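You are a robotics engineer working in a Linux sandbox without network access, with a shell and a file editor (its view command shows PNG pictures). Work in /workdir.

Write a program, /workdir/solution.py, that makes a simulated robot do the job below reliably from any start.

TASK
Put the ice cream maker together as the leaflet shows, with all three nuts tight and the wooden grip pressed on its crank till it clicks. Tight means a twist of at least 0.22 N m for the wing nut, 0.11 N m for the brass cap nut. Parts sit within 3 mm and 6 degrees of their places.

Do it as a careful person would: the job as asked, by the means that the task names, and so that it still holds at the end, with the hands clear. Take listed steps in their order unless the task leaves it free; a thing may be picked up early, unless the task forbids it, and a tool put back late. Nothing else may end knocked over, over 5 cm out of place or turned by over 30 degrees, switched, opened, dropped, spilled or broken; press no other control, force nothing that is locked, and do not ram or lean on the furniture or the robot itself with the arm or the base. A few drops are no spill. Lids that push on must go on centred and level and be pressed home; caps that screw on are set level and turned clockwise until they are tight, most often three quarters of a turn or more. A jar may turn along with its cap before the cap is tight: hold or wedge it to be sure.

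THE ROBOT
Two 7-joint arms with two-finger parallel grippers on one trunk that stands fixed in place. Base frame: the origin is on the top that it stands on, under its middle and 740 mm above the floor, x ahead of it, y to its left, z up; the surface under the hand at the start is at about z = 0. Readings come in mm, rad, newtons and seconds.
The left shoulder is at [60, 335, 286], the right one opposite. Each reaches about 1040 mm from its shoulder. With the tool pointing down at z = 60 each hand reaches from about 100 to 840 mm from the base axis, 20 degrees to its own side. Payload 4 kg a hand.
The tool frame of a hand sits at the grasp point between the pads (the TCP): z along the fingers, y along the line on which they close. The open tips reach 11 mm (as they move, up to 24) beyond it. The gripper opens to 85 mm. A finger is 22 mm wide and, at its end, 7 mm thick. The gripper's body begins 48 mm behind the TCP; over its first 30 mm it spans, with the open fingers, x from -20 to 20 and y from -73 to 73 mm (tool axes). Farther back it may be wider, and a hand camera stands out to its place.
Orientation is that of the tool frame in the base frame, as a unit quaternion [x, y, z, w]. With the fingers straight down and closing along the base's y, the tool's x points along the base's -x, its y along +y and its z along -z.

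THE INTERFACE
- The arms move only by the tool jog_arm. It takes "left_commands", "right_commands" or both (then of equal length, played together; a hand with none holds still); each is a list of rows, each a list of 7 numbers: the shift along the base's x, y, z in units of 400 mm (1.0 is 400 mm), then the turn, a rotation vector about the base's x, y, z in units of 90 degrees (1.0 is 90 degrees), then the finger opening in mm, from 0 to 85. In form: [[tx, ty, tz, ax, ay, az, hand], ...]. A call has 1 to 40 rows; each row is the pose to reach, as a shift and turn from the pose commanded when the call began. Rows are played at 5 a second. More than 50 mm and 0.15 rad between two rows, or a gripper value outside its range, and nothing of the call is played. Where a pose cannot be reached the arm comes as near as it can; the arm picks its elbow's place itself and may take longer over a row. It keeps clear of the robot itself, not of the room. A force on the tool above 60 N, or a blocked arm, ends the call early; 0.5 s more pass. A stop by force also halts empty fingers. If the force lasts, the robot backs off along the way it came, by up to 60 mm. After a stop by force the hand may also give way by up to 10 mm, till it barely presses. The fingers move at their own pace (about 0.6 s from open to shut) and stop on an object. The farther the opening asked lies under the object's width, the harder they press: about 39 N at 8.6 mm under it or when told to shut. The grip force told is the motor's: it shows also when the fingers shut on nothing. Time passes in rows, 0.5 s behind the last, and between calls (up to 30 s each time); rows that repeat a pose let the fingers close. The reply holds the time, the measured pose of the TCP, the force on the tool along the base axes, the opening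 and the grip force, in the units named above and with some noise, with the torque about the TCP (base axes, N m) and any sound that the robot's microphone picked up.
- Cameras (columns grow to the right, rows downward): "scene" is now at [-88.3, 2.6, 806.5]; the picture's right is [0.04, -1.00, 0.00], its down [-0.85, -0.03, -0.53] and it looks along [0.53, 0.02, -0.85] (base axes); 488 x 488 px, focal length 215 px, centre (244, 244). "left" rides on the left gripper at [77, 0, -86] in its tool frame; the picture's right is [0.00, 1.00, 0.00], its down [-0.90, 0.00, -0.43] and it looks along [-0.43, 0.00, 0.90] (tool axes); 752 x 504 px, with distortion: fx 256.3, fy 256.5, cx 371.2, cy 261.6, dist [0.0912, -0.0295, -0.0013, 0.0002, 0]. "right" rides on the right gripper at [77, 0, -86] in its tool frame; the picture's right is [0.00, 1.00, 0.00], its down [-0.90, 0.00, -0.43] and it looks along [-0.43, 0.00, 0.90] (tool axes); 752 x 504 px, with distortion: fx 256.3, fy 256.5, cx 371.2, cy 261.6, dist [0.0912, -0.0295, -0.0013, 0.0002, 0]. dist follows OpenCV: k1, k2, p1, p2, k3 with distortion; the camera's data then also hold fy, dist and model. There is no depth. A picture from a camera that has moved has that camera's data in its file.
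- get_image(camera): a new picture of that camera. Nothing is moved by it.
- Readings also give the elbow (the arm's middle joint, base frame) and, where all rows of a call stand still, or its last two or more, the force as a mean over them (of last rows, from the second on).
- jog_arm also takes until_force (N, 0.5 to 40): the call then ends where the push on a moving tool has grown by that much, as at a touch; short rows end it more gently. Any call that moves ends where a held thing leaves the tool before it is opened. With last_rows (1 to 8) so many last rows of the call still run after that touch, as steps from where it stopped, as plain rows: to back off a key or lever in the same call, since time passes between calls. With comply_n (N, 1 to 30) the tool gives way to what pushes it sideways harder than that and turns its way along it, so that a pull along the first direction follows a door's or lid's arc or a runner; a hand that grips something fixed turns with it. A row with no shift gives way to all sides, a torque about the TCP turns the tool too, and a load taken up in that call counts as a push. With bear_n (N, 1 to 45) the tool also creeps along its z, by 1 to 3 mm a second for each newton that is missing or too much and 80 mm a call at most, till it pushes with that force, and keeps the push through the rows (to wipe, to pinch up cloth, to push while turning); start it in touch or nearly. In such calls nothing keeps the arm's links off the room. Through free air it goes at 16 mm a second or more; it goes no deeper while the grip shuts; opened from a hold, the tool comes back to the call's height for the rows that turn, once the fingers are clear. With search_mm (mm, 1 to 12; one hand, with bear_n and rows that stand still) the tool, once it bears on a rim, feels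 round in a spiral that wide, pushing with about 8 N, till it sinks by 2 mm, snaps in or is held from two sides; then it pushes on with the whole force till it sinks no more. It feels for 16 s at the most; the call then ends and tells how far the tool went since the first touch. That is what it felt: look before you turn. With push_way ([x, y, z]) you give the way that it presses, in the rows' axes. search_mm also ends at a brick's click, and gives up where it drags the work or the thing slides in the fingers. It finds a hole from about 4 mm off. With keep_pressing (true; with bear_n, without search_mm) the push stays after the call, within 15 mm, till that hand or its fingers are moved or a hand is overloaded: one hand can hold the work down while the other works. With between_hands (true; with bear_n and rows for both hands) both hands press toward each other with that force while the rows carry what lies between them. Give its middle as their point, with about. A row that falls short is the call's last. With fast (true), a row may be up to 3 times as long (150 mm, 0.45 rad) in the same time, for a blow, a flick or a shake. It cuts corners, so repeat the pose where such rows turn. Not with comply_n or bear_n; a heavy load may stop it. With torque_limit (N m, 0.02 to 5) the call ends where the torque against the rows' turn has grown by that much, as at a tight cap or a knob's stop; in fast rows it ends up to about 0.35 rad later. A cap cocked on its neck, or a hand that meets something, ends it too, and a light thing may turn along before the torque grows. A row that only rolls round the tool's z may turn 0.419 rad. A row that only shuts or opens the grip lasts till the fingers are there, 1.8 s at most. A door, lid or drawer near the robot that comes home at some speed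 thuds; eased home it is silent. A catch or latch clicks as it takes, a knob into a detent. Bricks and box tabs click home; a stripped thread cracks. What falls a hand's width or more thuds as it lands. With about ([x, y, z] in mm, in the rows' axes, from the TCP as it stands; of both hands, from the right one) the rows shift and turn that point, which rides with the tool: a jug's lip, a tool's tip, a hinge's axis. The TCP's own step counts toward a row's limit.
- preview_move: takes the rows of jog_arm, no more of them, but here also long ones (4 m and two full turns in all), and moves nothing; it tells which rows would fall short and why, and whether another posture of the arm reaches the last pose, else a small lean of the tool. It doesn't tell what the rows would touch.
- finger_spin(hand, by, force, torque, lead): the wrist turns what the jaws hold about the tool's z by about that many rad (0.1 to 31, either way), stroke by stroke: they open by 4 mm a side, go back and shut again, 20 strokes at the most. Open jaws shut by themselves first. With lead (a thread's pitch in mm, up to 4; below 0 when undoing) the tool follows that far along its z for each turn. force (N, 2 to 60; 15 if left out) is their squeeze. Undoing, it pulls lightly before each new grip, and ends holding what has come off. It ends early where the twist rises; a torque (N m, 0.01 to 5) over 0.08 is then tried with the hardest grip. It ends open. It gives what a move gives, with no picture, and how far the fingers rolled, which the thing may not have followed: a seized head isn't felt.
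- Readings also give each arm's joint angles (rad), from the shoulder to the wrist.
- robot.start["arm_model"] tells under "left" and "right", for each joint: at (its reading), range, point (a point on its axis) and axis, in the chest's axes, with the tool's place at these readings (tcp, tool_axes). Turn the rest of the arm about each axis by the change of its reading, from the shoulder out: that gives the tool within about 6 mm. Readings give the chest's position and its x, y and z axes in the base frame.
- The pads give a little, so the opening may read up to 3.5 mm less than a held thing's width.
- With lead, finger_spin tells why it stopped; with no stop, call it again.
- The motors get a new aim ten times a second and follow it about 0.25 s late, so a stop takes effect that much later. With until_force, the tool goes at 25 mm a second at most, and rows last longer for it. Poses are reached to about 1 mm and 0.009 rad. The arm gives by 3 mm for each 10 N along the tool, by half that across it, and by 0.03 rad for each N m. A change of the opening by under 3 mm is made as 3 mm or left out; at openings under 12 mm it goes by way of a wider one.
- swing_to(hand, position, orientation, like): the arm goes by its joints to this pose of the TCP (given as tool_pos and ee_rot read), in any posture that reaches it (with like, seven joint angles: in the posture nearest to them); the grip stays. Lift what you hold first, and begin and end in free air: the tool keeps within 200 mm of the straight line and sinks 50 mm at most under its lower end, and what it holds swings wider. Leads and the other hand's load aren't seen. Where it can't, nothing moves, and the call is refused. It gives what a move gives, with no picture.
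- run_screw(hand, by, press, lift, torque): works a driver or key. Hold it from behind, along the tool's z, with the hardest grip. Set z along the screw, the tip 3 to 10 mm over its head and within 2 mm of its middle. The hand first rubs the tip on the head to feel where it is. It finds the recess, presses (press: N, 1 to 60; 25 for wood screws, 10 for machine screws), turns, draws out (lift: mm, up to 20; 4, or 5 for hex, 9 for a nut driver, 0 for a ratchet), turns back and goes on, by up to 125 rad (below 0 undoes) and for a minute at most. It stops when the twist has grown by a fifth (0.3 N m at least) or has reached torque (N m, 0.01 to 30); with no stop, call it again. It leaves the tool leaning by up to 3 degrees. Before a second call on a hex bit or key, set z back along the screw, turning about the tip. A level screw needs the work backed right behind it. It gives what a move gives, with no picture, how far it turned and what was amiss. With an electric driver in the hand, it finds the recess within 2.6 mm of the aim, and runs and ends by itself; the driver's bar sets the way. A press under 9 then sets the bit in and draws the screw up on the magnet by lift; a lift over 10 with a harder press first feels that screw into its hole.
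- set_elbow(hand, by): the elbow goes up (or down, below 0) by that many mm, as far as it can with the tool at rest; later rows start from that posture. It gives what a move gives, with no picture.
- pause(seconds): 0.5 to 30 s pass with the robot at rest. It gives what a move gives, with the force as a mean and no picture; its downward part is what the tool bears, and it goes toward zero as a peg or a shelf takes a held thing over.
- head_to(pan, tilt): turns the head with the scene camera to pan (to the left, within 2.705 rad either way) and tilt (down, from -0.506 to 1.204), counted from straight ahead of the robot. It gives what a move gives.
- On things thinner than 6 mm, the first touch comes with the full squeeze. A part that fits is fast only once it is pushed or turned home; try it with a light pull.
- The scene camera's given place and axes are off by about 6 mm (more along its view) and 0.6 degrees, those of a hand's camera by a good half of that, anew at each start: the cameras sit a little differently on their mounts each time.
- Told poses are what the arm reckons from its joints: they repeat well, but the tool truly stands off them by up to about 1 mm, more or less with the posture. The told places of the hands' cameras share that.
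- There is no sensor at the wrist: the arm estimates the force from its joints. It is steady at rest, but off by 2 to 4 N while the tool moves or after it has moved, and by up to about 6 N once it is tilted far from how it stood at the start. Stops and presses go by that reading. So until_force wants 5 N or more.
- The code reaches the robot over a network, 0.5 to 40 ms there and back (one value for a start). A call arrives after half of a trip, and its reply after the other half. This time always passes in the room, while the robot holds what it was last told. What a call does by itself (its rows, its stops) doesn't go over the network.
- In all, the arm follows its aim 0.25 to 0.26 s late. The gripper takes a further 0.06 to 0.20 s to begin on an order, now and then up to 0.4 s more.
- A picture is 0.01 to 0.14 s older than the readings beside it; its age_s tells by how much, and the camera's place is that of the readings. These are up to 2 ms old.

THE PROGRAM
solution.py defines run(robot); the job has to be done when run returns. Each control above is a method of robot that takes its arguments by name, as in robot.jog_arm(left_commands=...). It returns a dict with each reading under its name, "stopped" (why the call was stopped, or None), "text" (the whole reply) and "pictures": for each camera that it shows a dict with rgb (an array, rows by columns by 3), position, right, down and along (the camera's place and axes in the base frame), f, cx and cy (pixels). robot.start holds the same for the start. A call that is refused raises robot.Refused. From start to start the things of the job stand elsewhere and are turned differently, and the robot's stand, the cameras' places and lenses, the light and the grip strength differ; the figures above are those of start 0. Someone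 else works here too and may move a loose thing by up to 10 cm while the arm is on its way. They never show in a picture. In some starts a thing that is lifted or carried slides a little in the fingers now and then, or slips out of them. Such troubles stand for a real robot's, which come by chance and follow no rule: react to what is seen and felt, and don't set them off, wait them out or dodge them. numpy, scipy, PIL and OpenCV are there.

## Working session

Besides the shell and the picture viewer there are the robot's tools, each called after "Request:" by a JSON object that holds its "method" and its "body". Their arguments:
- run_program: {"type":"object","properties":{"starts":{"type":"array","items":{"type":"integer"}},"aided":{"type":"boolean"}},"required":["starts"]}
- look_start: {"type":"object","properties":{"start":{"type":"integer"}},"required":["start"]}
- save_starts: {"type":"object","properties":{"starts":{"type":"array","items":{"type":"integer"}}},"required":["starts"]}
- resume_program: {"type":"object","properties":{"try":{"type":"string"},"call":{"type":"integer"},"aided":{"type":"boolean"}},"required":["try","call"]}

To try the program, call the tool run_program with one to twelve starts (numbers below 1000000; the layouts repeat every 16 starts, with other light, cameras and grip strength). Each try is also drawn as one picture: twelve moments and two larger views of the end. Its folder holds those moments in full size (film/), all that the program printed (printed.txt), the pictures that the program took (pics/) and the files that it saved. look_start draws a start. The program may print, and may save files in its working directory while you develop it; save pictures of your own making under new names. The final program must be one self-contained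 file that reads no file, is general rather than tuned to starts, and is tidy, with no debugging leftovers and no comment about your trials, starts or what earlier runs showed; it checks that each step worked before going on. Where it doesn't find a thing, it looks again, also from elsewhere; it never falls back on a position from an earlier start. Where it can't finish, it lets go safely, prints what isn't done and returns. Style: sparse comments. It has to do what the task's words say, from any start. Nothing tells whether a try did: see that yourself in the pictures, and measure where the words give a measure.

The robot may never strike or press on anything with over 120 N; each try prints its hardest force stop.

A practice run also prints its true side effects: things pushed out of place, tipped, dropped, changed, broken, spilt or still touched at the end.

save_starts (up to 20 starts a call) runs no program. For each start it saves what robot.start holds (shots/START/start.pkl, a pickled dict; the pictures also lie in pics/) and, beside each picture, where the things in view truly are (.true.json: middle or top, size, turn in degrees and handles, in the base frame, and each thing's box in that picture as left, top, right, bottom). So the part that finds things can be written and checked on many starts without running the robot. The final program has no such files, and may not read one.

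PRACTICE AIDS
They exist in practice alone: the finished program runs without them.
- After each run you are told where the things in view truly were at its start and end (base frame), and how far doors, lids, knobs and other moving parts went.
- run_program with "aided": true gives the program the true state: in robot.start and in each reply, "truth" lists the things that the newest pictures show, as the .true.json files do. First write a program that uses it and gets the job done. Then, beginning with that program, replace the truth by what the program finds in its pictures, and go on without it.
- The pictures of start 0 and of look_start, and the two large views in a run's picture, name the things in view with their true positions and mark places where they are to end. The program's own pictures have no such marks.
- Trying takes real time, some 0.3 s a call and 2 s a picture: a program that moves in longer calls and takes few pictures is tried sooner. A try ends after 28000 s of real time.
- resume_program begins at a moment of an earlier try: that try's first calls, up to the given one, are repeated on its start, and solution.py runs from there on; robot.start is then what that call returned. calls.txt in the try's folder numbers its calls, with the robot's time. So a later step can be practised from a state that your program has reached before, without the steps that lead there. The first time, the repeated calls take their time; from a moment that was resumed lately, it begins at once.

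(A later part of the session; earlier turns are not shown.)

```bash
cd /workdir && cat src/j_carry.py src/l_job.py
```

```text
# ---------------------------------------------------------------- taking and carrying parts

def fit_in_fingers(shape, T, view, pinch, shift, swing):
    """Fits a held thing, which can slide, swing and roll between the pads; gives support and pose."""
    hold = inverse(view.tool) @ T
    ways = axes(EY, hold[:3, 2] + 1e-3 * EZ)

    def prior(U):
        H = inverse(view.tool) @ U
        return np.r_[(apply(H, pinch.point) - apply(hold, pinch.point)) / shift,
                     rotvec_of(H @ inverse(hold)) @ ways / [swing / 2, 0.02, swing]]

    T = refine(shape, T, [view], prior)
    return support(shape, T, [view]), T


class Carrier(Planner):
    """Takes parts, checks how they sit in the fingers, and puts them down."""

    def pick(self, thing, plan, views):
        """Takes the thing and lifts it; tells whether it is in the fingers."""
        kind, hand, grasp, pinch = thing.kind, plan.hand, plan.grasp, plan.pinch
        way = self.access(hand, thing, thing.T, grasp, pinch.width)
        hand.other.park()
        hand.jaws(way.opening)
        hand.travel(way.behind)
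        for _ in range(3):
            hand.jaws(way.opening)
            view, others = hand.look(), self.occluders(thing)
            self.notice(view, thing)
            if support(kind.shape, pinpoint(kind, thing.T, [view], others), [view], others) < PLAIN:
                views = self.study(thing, [*views, view])
            if not views:
                return False
            thing.T = pinpoint(kind, thing.T, [view], others)
            way = self.access(hand, thing, thing.T, grasp, pinch.width)
            far, angle = gap(back(way.tool, STAND_OFF), hand.tool) if way else (np.inf, 0)
            if far > 30 or angle > 0.3:
                return False
            if far < 7 and way.opening == hand.opening:
                break
            hand.move(back(way.tool, STAND_OFF))
        hand.move(back(way.tool, 25), within=1.5)
        hand.release_opening = way.opening
        touched = hand.line(way.tool, step=3, rest=2, until_force=8)
        if not touched:
            hand.jaws(0)
        if touched or not pinch.width - 4.5 < max(hand.width, 0.1) < pinch.width + 3 or hand.width < 1:
            self.let_go(hand)
            return False
        hold = inverse(hand.tool) @ thing.T
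        across = hold[:3, :3] @ pinch.way
        hold = turned(hold, np.cross(across, EY * np.sign(across[1])), apply(hold, pinch.point))
        hand.held, hand.hold, hand.pinch = thing, shifted(hold, -apply(hold, pinch.point) * EY), pinch
        thing.T = None
        hand.line(shifted(hand.tool, way.lift), step=12)
        self.check_hold(hand)
        return True

    def let_go(self, hand):
        if hand.held is not None:
            hand.held.T, hand.held = hand.part, None
        hand.withdraw(hand.release_opening)

    def feel_hold(self, hand):
        if hand.width < max(1, hand.pinch.width - 8):
            name, hand.held = hand.held.kind.name, None
            raise Trouble(f"the {name} slipped out of the fingers")

    def check_hold(self, hand):
        """Measures how the part sits in the fingers; gives the picture."""
        view = hand.look()
        kind, pinch = hand.held.kind, hand.pinch
        self.feel_hold(hand)
        T = view.tool @ hand.hold
        score, fit = fit_in_fingers(kind.shape, T, view, pinch, [1.0, 0.5, 0.15], 0.05)
        fits = [(score + 0.06, fit)]
        shifts = grid(np.arange(-10, 10.1), [0], np.arange(-8, 14.1)) @ view.tool[:3, :3].T
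        angles = np.arange(-0.7, 0.7, np.clip(3 / kind.radius, 2 * DEG, 4 * DEG))
        for roll in (0, 0.15, -0.15, 0.3, -0.3) if kind.folds else (0,):
            starts = [turned(T @ upright(0, roll), angle * view.tool[:3, 1], apply(T, pinch.point)) for angle in angles]
            slid = sorted((slide(kind.shape, start, [view], shifts) for start in starts), key=lambda item: -item[0])
            fits += [fit_in_fingers(kind.shape, start, view, pinch, [4, 0.5, 4], 0.4) for _, start in slid[:4]]
            score, fit = max(fits, key=lambda item: item[0])
            if score > 0.82:
                break
        hand.hold, hand.sure = inverse(view.tool) @ kind.twin(fit, T), score > 0.65
        return view

    def bring(self, hand, goals, rise=None):
        """Carries the held thing to above the handiest of the goals; gives that goal."""
        grasp = inverse(hand.hold)
        costs = awkwardness(hand, hand.held.kind, goals, grasp[None], np.array([hand.pinch.width]))[:, 0]
        costs = np.minimum(costs, 30) + (rise is None) * np.arange(len(goals)) ** 0.2
        best = (np.inf, None, None)
        for j in np.argsort(costs):
            if costs[j] >= best[0]:
                break
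            way = self.access(hand, hand.held, goals[j], grasp, hand.pinch.width, rise)
            if way and costs[j] + way.cost < best[0]:
                best = (costs[j] + way.cost, goals[j], way)
        if best[1] is None:
            raise Trouble(f"no way to bring the {hand.held.kind.name} there")
        hand.release_opening = best[2].opening
        hand.travel(best[2].above)
        return best[1]

    def set_down(self, hand, goals):
        def clearing(goal):
            """The goal, raised where the finger tips would stand out below the part."""
            X, radius = carried(hand_balls(round(hand.pinch.width)), goal @ inverse(hand.hold))
            return up(goal, np.clip(hand.held.kind.lowest(goal) + 0.05 - np.min(X[..., 2] - radius), 0, 5))

        goal = self.bring(hand, np.array([clearing(goal) for goal in goals]))
        self.check_hold(hand)
        tool = goal @ inverse(hand.hold)
        hand.move(up(tool, 45))
        if not hand.line(up(tool, 10), step=5, until_force=8):
            hand.line(up(tool, -0.8), step=1.5, rest=2, until_force=6)
        self.let_go(hand)

    def fetch(self, thing, aside=False):
        """Gets the part into a hand, held so that it can go to its seat; with aside only to a free spot."""
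        shifted_off = [thing]
        for attempt in range(8):
            views = self.examine(thing)
            try:
                plan = self.plan(thing, 3 + 0.5 * attempt, aside)
            except Blocked:
                beside = [t for t in self.about(*shifted_off) if t.kind in SEATS and not t.built_in
                          and norm(t.middle - thing.middle) < t.kind.radius + thing.kind.radius + 70]
                if aside or not beside:
                    raise
                shifted_off.append(min(beside, key=lambda t: norm(t.middle - thing.middle)))
                self.fetch(shifted_off[-1], aside=True)
                continue
            thing.failed_grasps.append((plan.hand, plan.grasp))
            if self.pick(thing, plan, views):
                thing.failed_grasps.pop()
                if plan.goals is not None:
                    self.set_down(plan.hand, plan.goals)
                if plan.goals is None or aside:
                    return plan.hand
        raise Trouble(f"the {thing.kind.name} is not to be had")


# ---------------------------------------------------------------- the job

class Job(Fitter):
    """The leaflet's steps."""

    def take_stock(self):
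        for hand in self.hands:
            hand.move(up(hand.tool, max(365 - hand.tool[2, 3], 0)), within=12)
        views = self.survey([thing for thing in self.things if thing not in self.boards]) + self.examine(self.pail)
        label = np.array([(30 * np.sin(a), 93 * np.cos(a / 3), z) for a, z in grid([-0.8, 0, 0.8], [65, 80, 95])])
        sides, plain = [self.pail.T, self.pail.T @ upright(0, np.pi)], []
        for T in sides:
            X = apply(T, label)
            shown = [sample(view.colour("pail"), view.project(X[view.shows(X, self.occluders(self.pail))]))
                     for view in views if unit(view.eye - X.mean(0)) @ T[:3, 1] > 0.15]
            plain.append(np.mean(np.concatenate([[0.5], *shown])))
        self.pail.T = sides[np.argmin(plain)]

    def centre_dasher(self, within):
        self.dasher.T = upright([*within.middle[:2], FOOT_Z], heading(self.dasher.T[:3, 0]))

    def put_can(self):
        hand, goal, _ = self.present(self.can, PAIL_MARKS)
        self.release(hand, self.feed(hand, goal, 20, 0, round_about(1.5)))

    def put_dasher(self):
        hand, goal, view = self.present(self.dasher, PAIL_MARKS)
        self.locate(self.can, view)
        goal = centred(goal, self.can.middle)
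        self.feed(hand, goal, 145, 115, round_about(2.5), step=3)
        self.feed(hand, goal, 115, 20, round_about(1.5)[:1], step=5)
        self.release(hand, self.feed(hand, goal, 18, 0, round_about(1.5)))
        self.centre_dasher(self.can)

    def put_lid(self):
        hand, goal, view = self.present(self.lid, np.r_[ring(15, SHAFT_TOP, 8), ring(55, RIM_Z, 12)])
        self.locate(self.can, view)
        self.centre_dasher(self.can)
        # The dasher leans in the can until the lid has taken its shaft.
        self.locate(self.dasher, view)
        shaft_top = apply(self.dasher.T, (SHAFT_TOP - FOOT_Z) * EZ)
        self.centre_dasher(self.can)
        self.feed(hand, centred(goal, shaft_top), 80, 48, round_about(2.2)[:7], step=2)
        goal = centred(goal, self.can.middle)
        self.feed(hand, goal, 14, 2, round_about(1.2))
        hand.press(18)
        if hand.part[2, 3] > LID_Z + 4:
            raise Trouble("the lid does not go home")
        self.release(hand, goal)
        self.centre_dasher(self.lid)

    def put_frame(self):
        hand, goal, view = self.present(self.frame, LUG_MARKS)
        self.locate(self.lid, view)
        self.feed(hand, centred(goal, self.lid.middle), 52, 41, round_about(1.5))
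        self.release(hand, self.feed(hand, goal, 39, 0, round_about(0.8, 0.3 * DEG)))

    def put_nut(self, nut):
        top, radius = (STUD_TOP, STUD_END) if nut.kind is wing_kind else (SHAFT_TOP, SHAFT_END)
        hand, goal, view = self.present(nut, ring(20, top, 12))
        goal = centred(goal, pin_top(view, np.r_[goal[:2, 3], top], radius, 4))
        self.release(hand, self.feed(hand, goal, 11, 0, round_about(1.0), step=1))

    def fit_wing_nut(self, nut):
        if not nut.built_in:
            self.put_nut(nut)
        hand = self.straddle(nut, self.hands)
        self.screw(hand, nut)
        hand.withdraw(50)
        self.confirm(nut, hand.look())

    def put_crank(self):
        hand, goal, view = self.present(self.crank, ring(20, CRANK_Z, 12))
        goal = centred(goal, pin_top(view, apply(self.pail.T, SHAFT_TOP * EZ), SHAFT_END, 4))
        self.feed(hand, self.feed(hand, goal, 28, 19, round_about(1.2)), 16, 0, round_about(0.6, 11 * DEG))
        hand.move(turned(hand.tool, rotvec_of(goal @ inverse(hand.part)) * EZ, hand.part[:3, 3]), within=1)
        self.release(hand, goal)
        self.crank.T = upright(goal[:3, 3], heading(self.crank.T[:3, 0]))

    def fit_cap(self):
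        if not self.cap.built_in:
            self.put_nut(self.cap)
        holder, angles, posture = self.bracing()
        hand = self.straddle(self.cap, [holder.other])
        holder.jaws(30)
        holder.travel(posture)
        self.locate_crank(holder.look())
        holder.move(back(self.cage(*angles), 30), within=1.5)
        if holder.line(self.cage(*angles), step=4, rest=2, until_force=8):
            raise Trouble("the fingers do not get round the crank's pin")
        holder.jaws(0)
        if holder.width < 4:
            raise Trouble("the crank's pin is not between the fingers")
        # Held level and pulled, the crank keeps the shaft's square in the middle of its play till the nut clamps it.
        droop = min(2.5 * (self.cap.T[2, 3] - THREADS[cap_kind].home), 8)
        grasp, self.crank.T = inverse(self.crank.T) @ holder.tool, self.seats(self.crank)[0]
        holder.line(self.crank.T @ shifted(grasp, [4, 0, droop]), step=3, rest=2)
        self.screw(hand, self.cap, enough=1)
        holder.jaws(15)
        self.screw(hand, self.cap)
        hand.withdraw(50)
        holder.withdraw(30)
        self.confirm(self.cap, hand.look())

    def put_grip(self):
        hand, goal, view = self.present(self.grip, ring(25, CRANK_Z + PIN_TOP, 12))
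        if not self.locate(self.crank, view):
            raise Trouble("the crank is not to be seen")
        goal = centred(goal, pin_top(view, apply(self.crank.T, [PIN_X, 0, PIN_TOP]), PIN_END, 3))
        self.release(hand, self.feed(hand, goal, 34, 1.5, round_about(1.2), step=1.2))

    def fit_grip(self):
        if not self.grip.built_in:
            self.sounds = ""
            self.put_grip()
        hand, tool = self.hover(self.grip, GRIP.points[:, 2].max() + tip_reach(0), 0, self.hands)
        hand.move(up(tool, 10), within=1.5)
        hand.line(up(tool, -4), step=1.5, until_force=6)
        for force in (20, 26, 33):
            hand.press(force)
            if "snap" in self.sounds or "click" in self.sounds:
                break
        else:
            raise Trouble("the grip has not clicked")
        hand.line(back(hand.tool, STAND_OFF), step=15)
        hand.jaws(60)
        self.confirm(self.grip, hand.look())

    def free(self, hand):
        """Gets the hand empty and out of whatever it was in."""
        if hand.held is not None:
            hand.line(up(hand.tool, 15), step=5)
            self.check_hold(hand)
            thing, T = hand.held, hand.part
            if norm((T[:3, 3] - self.pail.middle)[:2]) < 150:
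                hand.line(up(hand.tool, max(260 - thing.kind.lowest(T), 0)), step=8)
            spots = [poses[np.argsort(costs)] for poses, costs in self.stopovers(thing, T)]
            self.set_down(hand, np.concatenate(spots or [np.zeros((0, 4, 4))]))
        elif not hand.swing_clear(hand.q, hand.q, self.obstacles(), 20):
            hand.jaws(hand.width + 15)
            hand.line(back(hand.tool, 50), step=10)

    def tidy_up(self, last):
        """Frees the hands; at the last also parks them, and lowers a part that cannot be carried off."""
        for hand in self.hands:
            for attempt in range(3):
                try:
                    if last and attempt and hand.held is not None:
                        hand.line(up(hand.tool, -hand.held.kind.lowest(hand.part) - 2), step=3, until_force=7)
                        self.let_go(hand)
                    self.free(hand)
                    if last:
                        hand.park()
                    break
                except (Trouble, self.robot.Refused):
                    continue

    def steps(self):
        wing_nuts = [(f"tightening wing nut {k + 1}", functools.partial(self.fit_wing_nut, nut))
                     for k, nut in enumerate(self.wing_nuts)]
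        return [("finding the parts", self.take_stock), ("putting the can in", self.put_can),
                ("putting the dasher in", self.put_dasher), ("pressing the lid on", self.put_lid),
                ("putting the frame on", self.put_frame), *wing_nuts, ("putting the crank on", self.put_crank),
                ("tightening the cap nut", self.fit_cap), ("pressing the grip on", self.fit_grip)]

    def manage(self, name, step):
        """Tries a step a few times; tells whether it worked."""
        for attempt in range(6):
            try:
                if attempt and self.pail.T is not None:
                    self.find_pail(self.examine(self.pail)[-1])
                step()
                return True
            except (Trouble, self.robot.Refused) as trouble:
                print(f"Trouble in {name}: {trouble}")
                self.tidy_up(last=False)
        return False

    def assemble(self):
        steps = self.steps()
        while steps and self.manage(*steps[0]):
            steps.pop(0)
        self.tidy_up(last=True)
        print("Not done: " + ", ".join(name for name, _ in steps) if steps else "The ice cream maker is put together.")


def run(robot):
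    Job(robot).assemble()
```

```bash
cd /workdir && cat src/e_parts.py src/k_fit.py
```

```text
# ---------------------------------------------------------------- the parts
# Each has its z along its axis, upwards as assembled, and its origin at its underside.

STUD_X, STUD_TOP, RIM_Z, LUG_Z = 110.0, 207.0, 160.0, 180.0


def both_sides(*solids):
    return [s * [k, 1, 1] for s in solids for k in (1, -1)]


def plate(corners, half):
    return np.array([(x, y, z) for x, z in corners for y in (-half, half)], float)


PAIL = Shape([lathe((84, 0), (100, RIM_Z), sides=48),
              *both_sides(box(94, 124, -16, 16, 166, LUG_Z),
                          lathe((4, LUG_Z), (4, STUD_TOP), sides=16, at=(STUD_X, 0)))],
             [ring(88, RIM_Z, 48)])
CAN = Shape([lathe((50, 0), (50, 145), sides=48)], [ring(47.8, 145, 48)])
DASHER = Shape([lathe((1.5, 0), (3.5, 3), (3.5, 10), sides=12), lathe((5, 10), (5, 184.5), sides=16),
                box(-3.8, 3.8, -3.8, 3.8, 184.5, 196.5),
                lathe((2.8, 196.5), (2.8, 207), sides=12),
                *[box(-43, 43, -1.5, 1.5, z - 3, z + 3) for z in (13.5, 48.3, 83.3)],
                *[box(-2, 2, -38, 38, z - 3, z + 3) for z in (14, 115.7)],
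                *[box(-2.7, 2.7, y - 3.5, y + 3.5, 12, 119) for y in (-40.5, 40.5)]])
LID = Shape([lathe((47.3, 0), (47.3, 8), sides=48), lathe((53, 8), (53, 11), sides=48), lathe((14.5, 11), (14.5, 26))],
            [ring(5.5, 26)])
FRAME = Shape([box(-102, 102, -11, 11, 0, 10), lathe((17.5, 0), (17.5, 22)),
               *both_sides(lathe((15, 0), (15, 11), at=(STUD_X, 0)))],
              [ring(5.5, 22), *both_sides(ring(4.6, 11, at=(STUD_X, 0)))])
WING_NUT = Shape([lathe((8.5, 0), (8.5, 15), sides=24),
                  *both_sides(plate([(8, 2.5), (10.5, 2.8), (19.4, 16.3), (18, 24), (11.2, 23), (8, 15.5)], 1.7))],
                 [ring(4, 15, 16)], [ring(4, 0, 16)])
CRANK = Shape([box(-11, 11, -11, 11, 0, 12), box(11, 75, -8, 8, 0, 8), lathe((4, 8), (4, 33), (3, 36), sides=16, at=(65, 0))],
              [np.array([(4.3, 4.3, 12), (-4.3, 4.3, 12), (-4.3, -4.3, 12), (4.3, -4.3, 12)])])
CAP_NUT = Shape([lathe((11.85, 0), (11.85, 14), (11.5, 16.2), (6.3, 19.1), (0.1, 20.5))],
                [ring(11.5, 16.2)], [ring(3.6, 0, 16)])
GRIP = Shape([lathe((10, 0), (10, 30)), lathe(*[(13.3 * np.cos(a), 38 + 13.3 * np.sin(a)) for a in np.arange(-48, 54, 14.4) * DEG])],
             [ring(8, 48.6)], [ring(4.5, 0, 16)])
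SLAB = box(-120, 120, -150, 150, 0, 8)
LABEL = np.array([(-42, -149, 8), (42, -149, 8), (42, -136, 8), (-42, -136, 8)], float)
CAN_BOARD = Shape([SLAB, lathe((40, 8), (40, 19), at=(0, -74))], [LABEL])
FRAME_BOARD = Shape([SLAB, box(-114, -61, -76, -64, 8, 18), box(-114, -61, 64, 76, 8, 18)], [LABEL])
LEAFLET = Shape([np.r_[box(-210, 210, -96, -94, 0, 1), box(-210, 210, 54, 56, 264, 265)],
                 box(-210, 210, -94, 96, 0, 2)])

# The robot's column and the posts of its arms.
STAND = Shape([lathe((44, 0), (44, 85), sides=16), box(-135, 74, -25, 25, 80, 110),
               rod(np.array([0, 0, 120]), np.array([-110, 0, 700]), 22),
               *[lathe((47, 0), (47, 160), (55, 260), (55, 335), sides=16, at=(60, y)) for y in (-330, 330)]])


def staves(profile, count):
    """A hollow wall as convex pieces."""
    rings = np.array([ring(r, z, count) for r, z in profile])
    return [np.r_[rings[:, k - 1], rings[:, k]] for k in range(count)]


def leaning(tilt, side=90):
    """The upward direction in a thing that leans by tilt degrees, with that side of it raised."""
    return level(side * DEG) * np.sin(tilt * DEG) + EZ * np.cos(tilt * DEG)


class Pinch(NamedTuple):
    """A place for the fingers: they close along way on point, which lies depth behind their tips."""
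    point: np.ndarray
    way: np.ndarray
    width: float
    depth: float
    cost: float = 0.0


def all_round(height, width, depth, cost=0.0, radius=0.0):
    return [Pinch(height * EZ + radius * way, way, width, depth, cost)
            for way in ring(1, 0, 24)[:24 if radius else 12]]


class Kind:
    """A sort of thing.

    paint: points within it, by colour. rests: its upward directions when it lies about, the
    usual ones first. folds: how many turns about its axis look alike, 0 for a round thing.
    floor: the usual height of what it lies on. bulk: its shape with its hollows.
    top_paint: replaces paint while it stands upright, for a thing whose flanks then mirror the table.
    """

    def __init__(self, name, shape, paint, rests=([EZ],), folds=0, floor=4.0, bulk=None, pinches=(), top_paint=None):
        self.name, self.shape, self.rests, self.folds, self.floor = name, shape, rests, folds, floor
        self.bulk, self.pinches, self.paint, self.top_paint = bulk or shape, pinches, paint, top_paint or paint
        self.radius = norm(shape.points - shape.middle).max()

    def painted(self, T):
        paint = self.top_paint if T[2, 2] > 0.9 else self.paint
        return {colour: apply(T, points) for colour, points in paint.items()}

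    def skin(self):
        return surface(self.shape.solids, np.clip(self.radius / 8, 4, 10))

    def balls_at(self, T, radius=1.0):
        return np.c_[apply(T, self.skin), np.full(len(self.skin), radius)]

    def lowest(self, T):
        return (T[..., 2, :3] @ self.shape.points.T).min(-1) + T[..., 2, 3]

    def likes(self, rest, upward):
        """The rest, turned about the thing's axis as far as it looks alike, nearest to upward."""
        if self.folds == 0:
            return unit(upward * [1, 1, 0] + 1e-9 * EX) * norm(rest[:2]) + rest[2] * EZ
        return rest * [-1, -1, 1] if self.folds == 2 and rest[:2] @ upward[:2] < 0 else rest

    def nearest(self, rests, upward):
        return max((self.likes(rest, upward) for rest in rests), key=lambda rest: rest @ upward)

    def resting(self, upward, yaw, floor):
        """The pose in which it lies on that level with its middle over the origin."""
        T = pose(R=turn(yaw * EZ) @ axes(upward, EX if abs(upward[0]) < 0.9 else EY).T)
        return shifted(T, [*-apply(T, self.shape.middle)[:2], floor - self.lowest(T)])

    def yaws(self, upward, step):
        folds = self.folds if upward[2] ** 2 > 0.9999 else 1
        return np.linspace(0, 2 * np.pi / folds, round(2 * np.pi / folds / step), False) if folds else [0.0]

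    def twin(self, T, like):
        """Of the poses that look just like T, the one nearest to like."""
        R = T[:3, :3].T @ like[:3, :3]
        yaw = np.arctan2(R[1, 0] - R[0, 1], R[0, 0] + R[1, 1])
        return T @ upright(0, yaw - wrap(yaw, 2 * np.pi / self.folds) if self.folds else yaw)

    def grasps(self):
        """Tool poses in the thing's frame, each with its pinch."""
        poses, pinches, small = [], [], self.radius < 35
        rests = np.array([rest * [k, k, 1] for rest in sum(self.rests, []) for k in (1, -1)])
        for pinch, flip in itertools.product(self.pinches, (1, -1)):
            y = unit(pinch.way) * flip
            ways = turn(np.outer(np.arange(24) * 15 * DEG, y)) @ (EY if y[2] else EZ)
            ways = np.r_[ways, rests[np.abs(rests @ y) < 0.01]]
            balls = np.concatenate([hand_balls(round(pinch.width) + play) for play in ((3, 9) if small else (9,))])
            for z in -unit(np.unique(ways.round(3), axis=0)):
                R = axes(z, np.cross(y, z))
                for aside in (0, -3.5, 3.5, -6.5, 6.5) if small and z[2] > -0.99 else (0,):
                    G = pose(pinch.point + R @ [aside, 0, pinch.depth - tip_reach(pinch.width)], R)
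                    if not self.bulk.meets(apply(G, balls[:, :3]), balls[:, 3]):
                        poses.append(G)
                        pinches.append(pinch._replace(cost=pinch.cost + 0.03 * abs(aside)))
        return np.array(poses), pinches


def on_axis(*heights):
    return np.outer(heights, EZ)


pail_kind = Kind(
    "pail", PAIL,
    {"pail": np.r_[ring(94, RIM_Z, 12), ring(60, 130, 4)], "red": grid([-118, -104, 104, 118], [-9, 9], [176])},
    folds=2, floor=0,
    bulk=Shape(staves([(72, 0), (85, 0), (88, RIM_Z), (101, RIM_Z)], 16) + PAIL.solids[1:]
               + both_sides(plate([(90, 85), (99, 85), (116, 166), (98, 166)], 16))))
leaflet_kind = Kind(
    "leaflet", LEAFLET,
    {"paper": [(x, -96 + 0.57 * z, z) for x, z in grid(np.arange(-200, 201, 80), [10, 90, 170, 255])],
     "table": np.r_[grid(np.arange(-200, 201, 100), [-110, 110], [0]), grid([-224, 224], [-90, 0, 90], [0])]},
    folds=1, floor=0, bulk=Shape([LEAFLET.points]))
board_paint = {"board": grid(np.arange(-112, 113, 56), np.arange(-130, 141, 54), [8]),
               "paper": grid([-36, 36], [-142], [8])}
board_kinds = [Kind("board", shape, board_paint, folds=1, floor=0) for shape in (CAN_BOARD, FRAME_BOARD)]
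can_kind = Kind(
    "can", CAN, {"steel": np.r_[ring(43, 145, 12), ring(22, 145, 4)]}, ([EZ, leaning(8)], [leaning(90)]),
    bulk=Shape(staves([(47.8, 0), (50, 0), (47.8, 145), (50, 145)], 16)), pinches=all_round(135, 2.5, 12, radius=49))
dasher_kind = Kind(
    "dasher", DASHER,
    {"steel": np.r_[on_axis(*range(10, 200, 20)), grid([-36, 36], [0], [13.5, 48.3, 83.3])],
     "beech": grid([0], [-41, 41], [25, 50, 75, 105])},
    ([leaning(90, 45), leaning(90, 135)], [leaning(tilt, side) for tilt in (80, 102) for side in (45, 135)],
     [leaning(tilt, side) for tilt in (15, 30, 45, 62) for side in (0, 45, 90, 135)]),
    folds=2, pinches=all_round(136, 10, 12) + all_round(152, 10, 12, 0.4) + all_round(167, 10, 13, 1.2))
lid_kind = Kind(
    "lid", LID, {"bright": np.r_[ring(46, 10, 12), ring(28, 10, 6)]}, ([EZ], [leaning(8), leaning(160), -EZ]),
    pinches=all_round(19, 29, 6.5) + all_round(21, 29, 4.5, 0.5))
frame_kind = Kind(
    "frame", FRAME, {"red": np.r_[grid([-119, -90, -60, -30, 30, 60, 90, 119], [-5, 5], [8]), ring(12, 20, 4)]},
    ([EZ, leaning(6, 0)], [leaning(90), leaning(174, 0)]), folds=2, floor=12,
    pinches=[Pinch(13 * EZ, EY, 35, 9), *all_round(17, 35, 5, 0.6)])
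crank_kind = Kind(
    "crank", CRANK, {"dark": np.r_[grid([-8, 8], [-8, 8], [10]), grid([20, 35, 50, 71], [-4, 4], [6])]},
    ([EZ], [leaning(90, 90), leaning(90, -90), leaning(160, 0)]), folds=1, floor=8,
    pinches=[Pinch(7 * EZ, EY, 22, 5), Pinch(np.array([30, 0, 5]), EY, 16, 3.5, 0.8)])
cap_kind = Kind(
    "cap nut", CAP_NUT, {"brass": np.r_[ring(7, 10, 6), on_axis(14)]}, ([EZ, leaning(90), -EZ],),
    pinches=all_round(10, 23.5, 6.5))
grip_kind = Kind(
    "grip", GRIP, {"beech": np.r_[ring(6, 5, 3), ring(6, 20, 3), ring(8, 38, 4), on_axis(44)]},
    ([leaning(85), leaning(72), leaning(99), EZ],), pinches=all_round(38, 26.5, 7) + all_round(12, 20.6, 6))
wing_kind = Kind(
    "wing nut", WING_NUT, {"steel": [(-15, 0, 18), (15, 0, 18), (-10, 0, 10), (10, 0, 10), (0, 0, 4), (0, 0, 11)]},
    ([leaning(90), leaning(127), EZ], [leaning(90, side) for side in (70, 80, 100, 110)]), folds=2,
    top_paint={"steel": np.r_[ring(6.2, 15, 6), grid([-14.5, 14.5], [0], [23.5])]},
    pinches=[Pinch(9 * EZ, EY, 17, 6.5), Pinch(17 * EZ, EX, 38.5, 4.5),
             *[Pinch(17 * EZ, level(a * DEG), 38, 4.5 + abs(a) / 6.8, 2.0) for a in (-10, 10, -20, 20)],
             *[Pinch(np.array([0, y, 7.5]), EZ, 15, 2.7, 1.0) for y in (-5.5, 5.5)]])


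# ---------------------------------------------------------------- their places in the machine
# The pail's frame has its x along the studs and its y towards the label.

CAN_Z, FOOT_Z, LID_Z, FRAME_Z, CRANK_Z, SHAFT_TOP = 16.0, 19.5, 153.0, 181.0, 204.0, 226.5
PIN_X, PIN_FOOT, PIN_TOP = 65.0, 8.0, 36.0
STUD_END, SHAFT_END, PIN_END = 3.2, 2.0, 2.7
CRANK_YAW = 90 * DEG


class Seat(NamedTuple):
    """Where a part may go, from how high it is lowered, and which grasps will do for that."""
    places: np.ndarray
    rise: float
    allows: object


class Thread(NamedTuple):
    """The heights of a nut when set on and when home, and how it is turned."""
    start: float
    home: float
    pitch: float
    squeeze: float
    torque: float


def all_ways(place, count=24, first=0.0):
    return np.array([upright(place, first + k * 2 * np.pi / count) for k in range(count)])


def from_above(degrees, suits=lambda grasp, pinch: True):
    return lambda grasp, pinch: -grasp[2, 2] > np.cos(degrees * DEG) and suits(grasp, pinch)


THREADS = {wing_kind: Thread(200.6, 193.0, 1.25, 30, 0.4), cap_kind: Thread(222.0, 216.0, 1.0, 15, 0.2)}
SEATS = {
    can_kind: Seat(all_ways(CAN_Z * EZ), 205, from_above(20)),
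    dasher_kind: Seat(all_ways(FOOT_Z * EZ, 4, CRANK_YAW), 200,
                      from_above(65, lambda grasp, pinch: grasp[2, 0] < 0.01)),
    lid_kind: Seat(all_ways(LID_Z * EZ), 95, from_above(10)),
    frame_kind: Seat(all_ways(FRAME_Z * EZ, 2), 65, from_above(20)),
    wing_kind: Seat(np.concatenate([all_ways([x, 0, THREADS[wing_kind].start]) for x in (STUD_X, -STUD_X)]), 35,
                    from_above(1, lambda grasp, pinch: pinch.way[1] == 1)),
    crank_kind: Seat(all_ways(CRANK_Z * EZ, 1, CRANK_YAW), 45, from_above(1, lambda grasp, pinch: pinch.point[0] == 0)),
    cap_kind: Seat(all_ways(THREADS[cap_kind].start * EZ), 35, from_above(1)),
    grip_kind: Seat(all_ways([0, PIN_X, CRANK_Z + PIN_FOOT]), 50, from_above(1, lambda grasp, pinch: pinch.point[2] > 30)),
}


# ---------------------------------------------------------------- working on the machine

# The room that a hand takes up while it turns the cap nut.
SWEEP = Shape([lathe((28, 214), (28, 240), sides=16), lathe((28, 235), (55, 255), (55, 320), sides=16),
               lathe((103, 315), (103, 420), sides=16)])


LUG_MARKS = np.r_[grid([-124, -100, 100, 124], [-16, 16], [LUG_Z]), grid([-STUD_X, STUD_X], [-4, 4], [STUD_TOP])]
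PAIL_MARKS = np.r_[LUG_MARKS, ring(100, RIM_Z, 16)]


def swings(most, step):
    return [upright(0, yaw * DEG) for yaw in range(-most, most + 1, step)]


# How far a built-in part can be turned from its noted pose.
PLAY = {dasher_kind: [pose(R=axes(aside + (SHAFT_TOP - FOOT_Z) * EZ, EX)) for aside in spread(16, 4)],
        frame_kind: swings(8, 1), wing_kind: swings(42, 6),
        crank_kind: [T @ pose(R=turn(droop * DEG * EY)) for T in swings(18, 2) for droop in (0, 4, 7.5)]}


def pin_top(view, point, radius, within):
    """The middle of a pin's bright round end, which lies near the point and at its height."""
    places, ways = point + spread(within, 0.25), ring(1, 0, 16)
    light = np.exp(view.tones[..., 2])
    inner, outer = (sample(light, view.project(places[:, None] + r * ways)).mean(1) for r in (radius - 0.6, radius + 0.6))
    return places[np.argmax(inner - 0.4 * outer)]


def round_about(step, twist=0.0):
    """Shifts and turns with which to try again, the smallest first."""
    shifts = np.r_[[0 * EZ], ring(step, 0, 6)[[0, 3, 1, 4, 2, 5]], ring(2 * step, 0, 10)]
    return np.c_[shifts, np.outer(np.resize([0, 1, -1, 2, -2], len(shifts)) * twist, EZ)]


def centred(T, point):
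    return pose([*point[:2], T[2, 3]], T)


class Fitter(Carrier):
    """Brings parts to the machine, feeds them in and checks on them."""

    def sight(self, hand, X):
        """Moves so that the camera looks down on these points of the machine past the held part."""
        A, obstacles = hand.tool, self.obstacles()
        camera = A @ hand.mount
        ahead, over = unit(camera[:3, 2] * [1, 1, 0]), (X.mean(0) - camera[:3, 3]) * [1, 1, 0]
        options = []
        for along, across, rise in grid([0, 35, -35, -75, -130, -200, -280], [0, -45, 45, -75, 75], [0, 50]):
            T = shifted(A, over + along * ahead + across * np.cross(EZ, ahead) + rise * EZ)
            view = hand.view_from(T)
            shown = view.shows(X, [(hand.held.kind.shape, T @ hand.hold)]) & view.inside(view.project(X), 25)
            options.append((gap(A, T)[0] / 1000 + between(view.eye - X.mean(0), EZ) - 3 * shown.mean(), T))
        for _, T in sorted(options, key=lambda option: option[0]):
            if hand.arm.follow(hand.q, T) is not None and hand.line_clear(A, T, obstacles):
                hand.move(T)
                break
        view = self.check_hold(hand)
        self.find_pail(view)
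        return view

    def find_pail(self, view):
        if not self.follow(self.pail, [view]) and not self.seek(self.pail, [view], self.pail.middle):
            raise Trouble("the pail is not where it was")
        self.settle(self.pail, [view])
        if self.frame.built_in and self.locate(self.frame, view):
            seen = self.frame.T
            self.shift(self.pail, upright(seen[:3, 3] * [1, 1, 0], heading(seen[:3, 0])))
            self.frame.T = seen

    def locate(self, thing, view):
        """Fits a built-in part, whose height is known, to the view; tells whether it shows there."""
        shape, others = thing.kind.shape, self.occluders(thing)
        starts = thing.T @ PLAY.get(thing.kind, [np.eye(4)])
        T = max((slide(shape, start, [view], spread(4, 0.6), others, 0.7) for start in starts), key=lambda fit: fit[0])[1]
        T = refine(shape, T, [view], near(T, np.array([1, 1, 0.1]), np.array([0.003, 0.003, 0.04])), others, (2, 1.5))
        if support(shape, T, [view], others) < SEEN:
            return False
        self.shift(thing, T)
        return True

    def present(self, thing, marks):
        """Brings the part over its seat and looks at the marks, which are counted from under the seat.

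        Gives the hand, the seat and the view.
        """
        hand, rise = self.fetch(thing), SEATS[thing.kind].rise
        for _ in range(3):
            before, hold = self.pail.T, hand.hold
            goal = self.bring(hand, self.seats(thing), rise)
            view = self.sight(hand, apply(centred(before, goal[:3, 3]), marks))
            far, angle = gap(before, self.pail.T)
            if not hand.sure:
                raise Trouble(f"the {thing.kind.name} is not to be made out in the fingers")
            if far + STUD_X * angle < 12 and gap(hold, hand.hold)[1] < 6 * DEG:
                return hand, self.pail.T @ inverse(before) @ goal, view
        raise Trouble("things do not stay in their places")

    def feed(self, hand, goal, start, end, tries, step=1.5):
        """Lowers the held part from start to end above the goal, trying round about while it is stopped short."""
        over = up(goal, max(start, hand.part[2, 3] - goal[2, 3]))
        if gap(over, hand.part)[0] > 4:
            hand.move(over @ inverse(hand.hold), step=25)
        for count, offset in enumerate(tries):
            aim = moved_by(goal, offset)
            if count % 3 == 1:
                self.check_hold(hand)
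            hand.ease(up(aim, start) @ inverse(hand.hold))
            hand.move(up(aim, start) @ inverse(hand.hold), step=15, within=1)
            hand.line(up(aim, end - 3) @ inverse(hand.hold), step=step, rest=2, until_force=7)
            self.feel_hold(hand)
            height = hand.part[2, 3] - goal[2, 3]
            if height < end + 2.5:
                return aim
            hand.line(up(hand.tool, start - height), step=8)
        raise Trouble(f"the {hand.held.kind.name} does not go in")

    def release(self, hand, goal):
        """Lets go of a part that is in its seat, and sees that it stays there."""
        thing, T = hand.held, hand.part
        self.let_go(hand)
        thing.T, thing.built_in = thing.kind.twin(centred(goal, T[:3, 3]), T), True
        self.confirm(thing, hand.look())

    def confirm(self, thing, view):
        views = [view]
        while not self.locate(thing, views[-1]):
            if len(views) == 3:
                thing.T, thing.built_in = None, False
                raise Trouble(f"the {thing.kind.name} is not in its place")
            views.append(self.look_at(thing, views))
            self.find_pail(views[-1])

    def hover(self, thing, height, opening, hands):
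        """Brings a hand over a built-in part; gives the hand and its pose with the TCP at that height on the part."""
        def above(yaw):
            return tool_down(apply(thing.T, height * EZ), heading(thing.T[:3, 0]) + yaw)

        options = []
        for hand, yaw in itertools.product(hands, np.arange(0, 360, 180 if thing.kind.folds else 30) * DEG):
            cost = hand.arm.postures(above(yaw))[1]
            if len(cost) and is_clear(*carried(hand_balls(opening), above(yaw)), self.obstacles(thing)):
                options.append((cost[0] + np.dot(gap(above(yaw), hand.tool), [0.003, 0.2]), hand, yaw))
        for _, hand, yaw in sorted(options, key=lambda option: option[0]):
            hand.other.park()
            if hand.reach(up(above(yaw), STAND_OFF)):
                hand.jaws(opening)
                self.confirm(thing, hand.look())
                if gap(up(above(yaw), STAND_OFF), hand.tool)[0] > 12:
                    return self.hover(thing, height, opening, hands)
                return hand, above(yaw)
        raise Trouble(f"no way to get at the {thing.kind.name}")

    def straddle(self, nut, hands):
        """Lowers open fingers round a nut on its thread."""
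        pinch = nut.kind.pinches[0]
        hand, tool = self.hover(nut, pinch.point[2] - pinch.depth + tip_reach(pinch.width), 46, hands)
        hand.move(up(tool, 28), within=1.5)
        if hand.line(tool, step=3, rest=2, until_force=8):
            raise Trouble(f"the fingers do not get round the {nut.kind.name}")
        return hand

    def screw(self, hand, nut, enough=3):
        """Turns the straddled nut until the twist has stopped it so often, or twice with next to no turn."""
        thread, stops, rolled = THREADS[nut.kind], 0, 0.0
        height = hand.tool[2, 3] - nut.T[2, 3]
        while stops < min(enough, 2 + (rolled > 0.2)):
            if nut.T[2, 3] < thread.home - 3 * thread.pitch:
                nut.T = up(nut.T, thread.home - nut.T[2, 3])
                raise Trouble(f"the {nut.kind.name} turns without getting tight")
            # Round wings, the fingers go back wide open and by just half a turn.
            if nut.kind.folds and hand.roll_room < 2.4:
                hand.jaws(50)
                hand.roll(-np.pi)
            stroke = min(hand.roll_room - 0.9, np.pi) if nut.kind.folds else 4 * np.pi
            place = [*nut.T[:2, 3], max(nut.T[2, 3], thread.home) + height]
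            hand.move(tool_down(place, heading(-hand.tool[:3, 0])), within=1.5)
            rolled, stopped = hand.spin(by=stroke, force=thread.squeeze, torque=thread.torque, lead=thread.pitch)
            nut.T = up(nut.T @ upright(0, -rolled), -thread.pitch * rolled / (2 * np.pi))
            stops = stops + 1 if stopped else 0
        if nut.T[2, 3] > thread.home + 2 * thread.pitch:
            raise Trouble(f"the {nut.kind.name} is stuck above its seat")
        nut.T = up(nut.T, thread.home - nut.T[2, 3])

    def locate_crank(self, view):
        """Notes the crank as level, for it droops only till the cap nut clamps it."""
        found = self.locate(self.crank, view)
        self.crank.T = upright(apply(self.pail.T, CRANK_Z * EZ), heading(self.crank.T[:3, 0]))
        return found

    def cage(self, aside, lean):
        """The tool's pose with the crank's pin between its fingers, which come from outside."""
        pin = apply(self.crank.T, [PIN_X, 0, PIN_TOP - 10])
        return back(tool_down(pin, heading(-self.crank.T[:3, 0]) + aside, lean), 15)

    def bracing(self):
        """How to hold the crank while the other hand is over the cap nut: hand, angles and posture."""
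        obstacles = self.obstacles(self.crank)
        options = []
        for hand, angles in itertools.product(self.hands, grid(np.arange(-60, 61, 15) * DEG, np.array([55, 65, 75]) * DEG)):
            T = self.cage(*angles)
            strain = (hand.arm.strain(T[None, :3, 3], T[None, :3, 2])
                      + hand.other.arm.strain(self.cap.T[None, :3, 3], -EZ[None]))
            options.append((strain[0] + angles[0] ** 2 + 2 * hand.outward * T[1, 2], hand, angles, T))
        for cost, hand, angles, T in sorted(options, key=lambda option: option[0]):
            balls = carried(hand_balls(30), [T, back(T, 40)])
            if np.isfinite(cost) and is_clear(*balls, [*obstacles, (SWEEP, self.pail.T)], 3):
                found = hand.posture_for(T, obstacles, ([back(T, STAND_OFF)],))
                if found:
                    return hand, angles, found[1]
        raise Trouble("no way to hold the crank")
```

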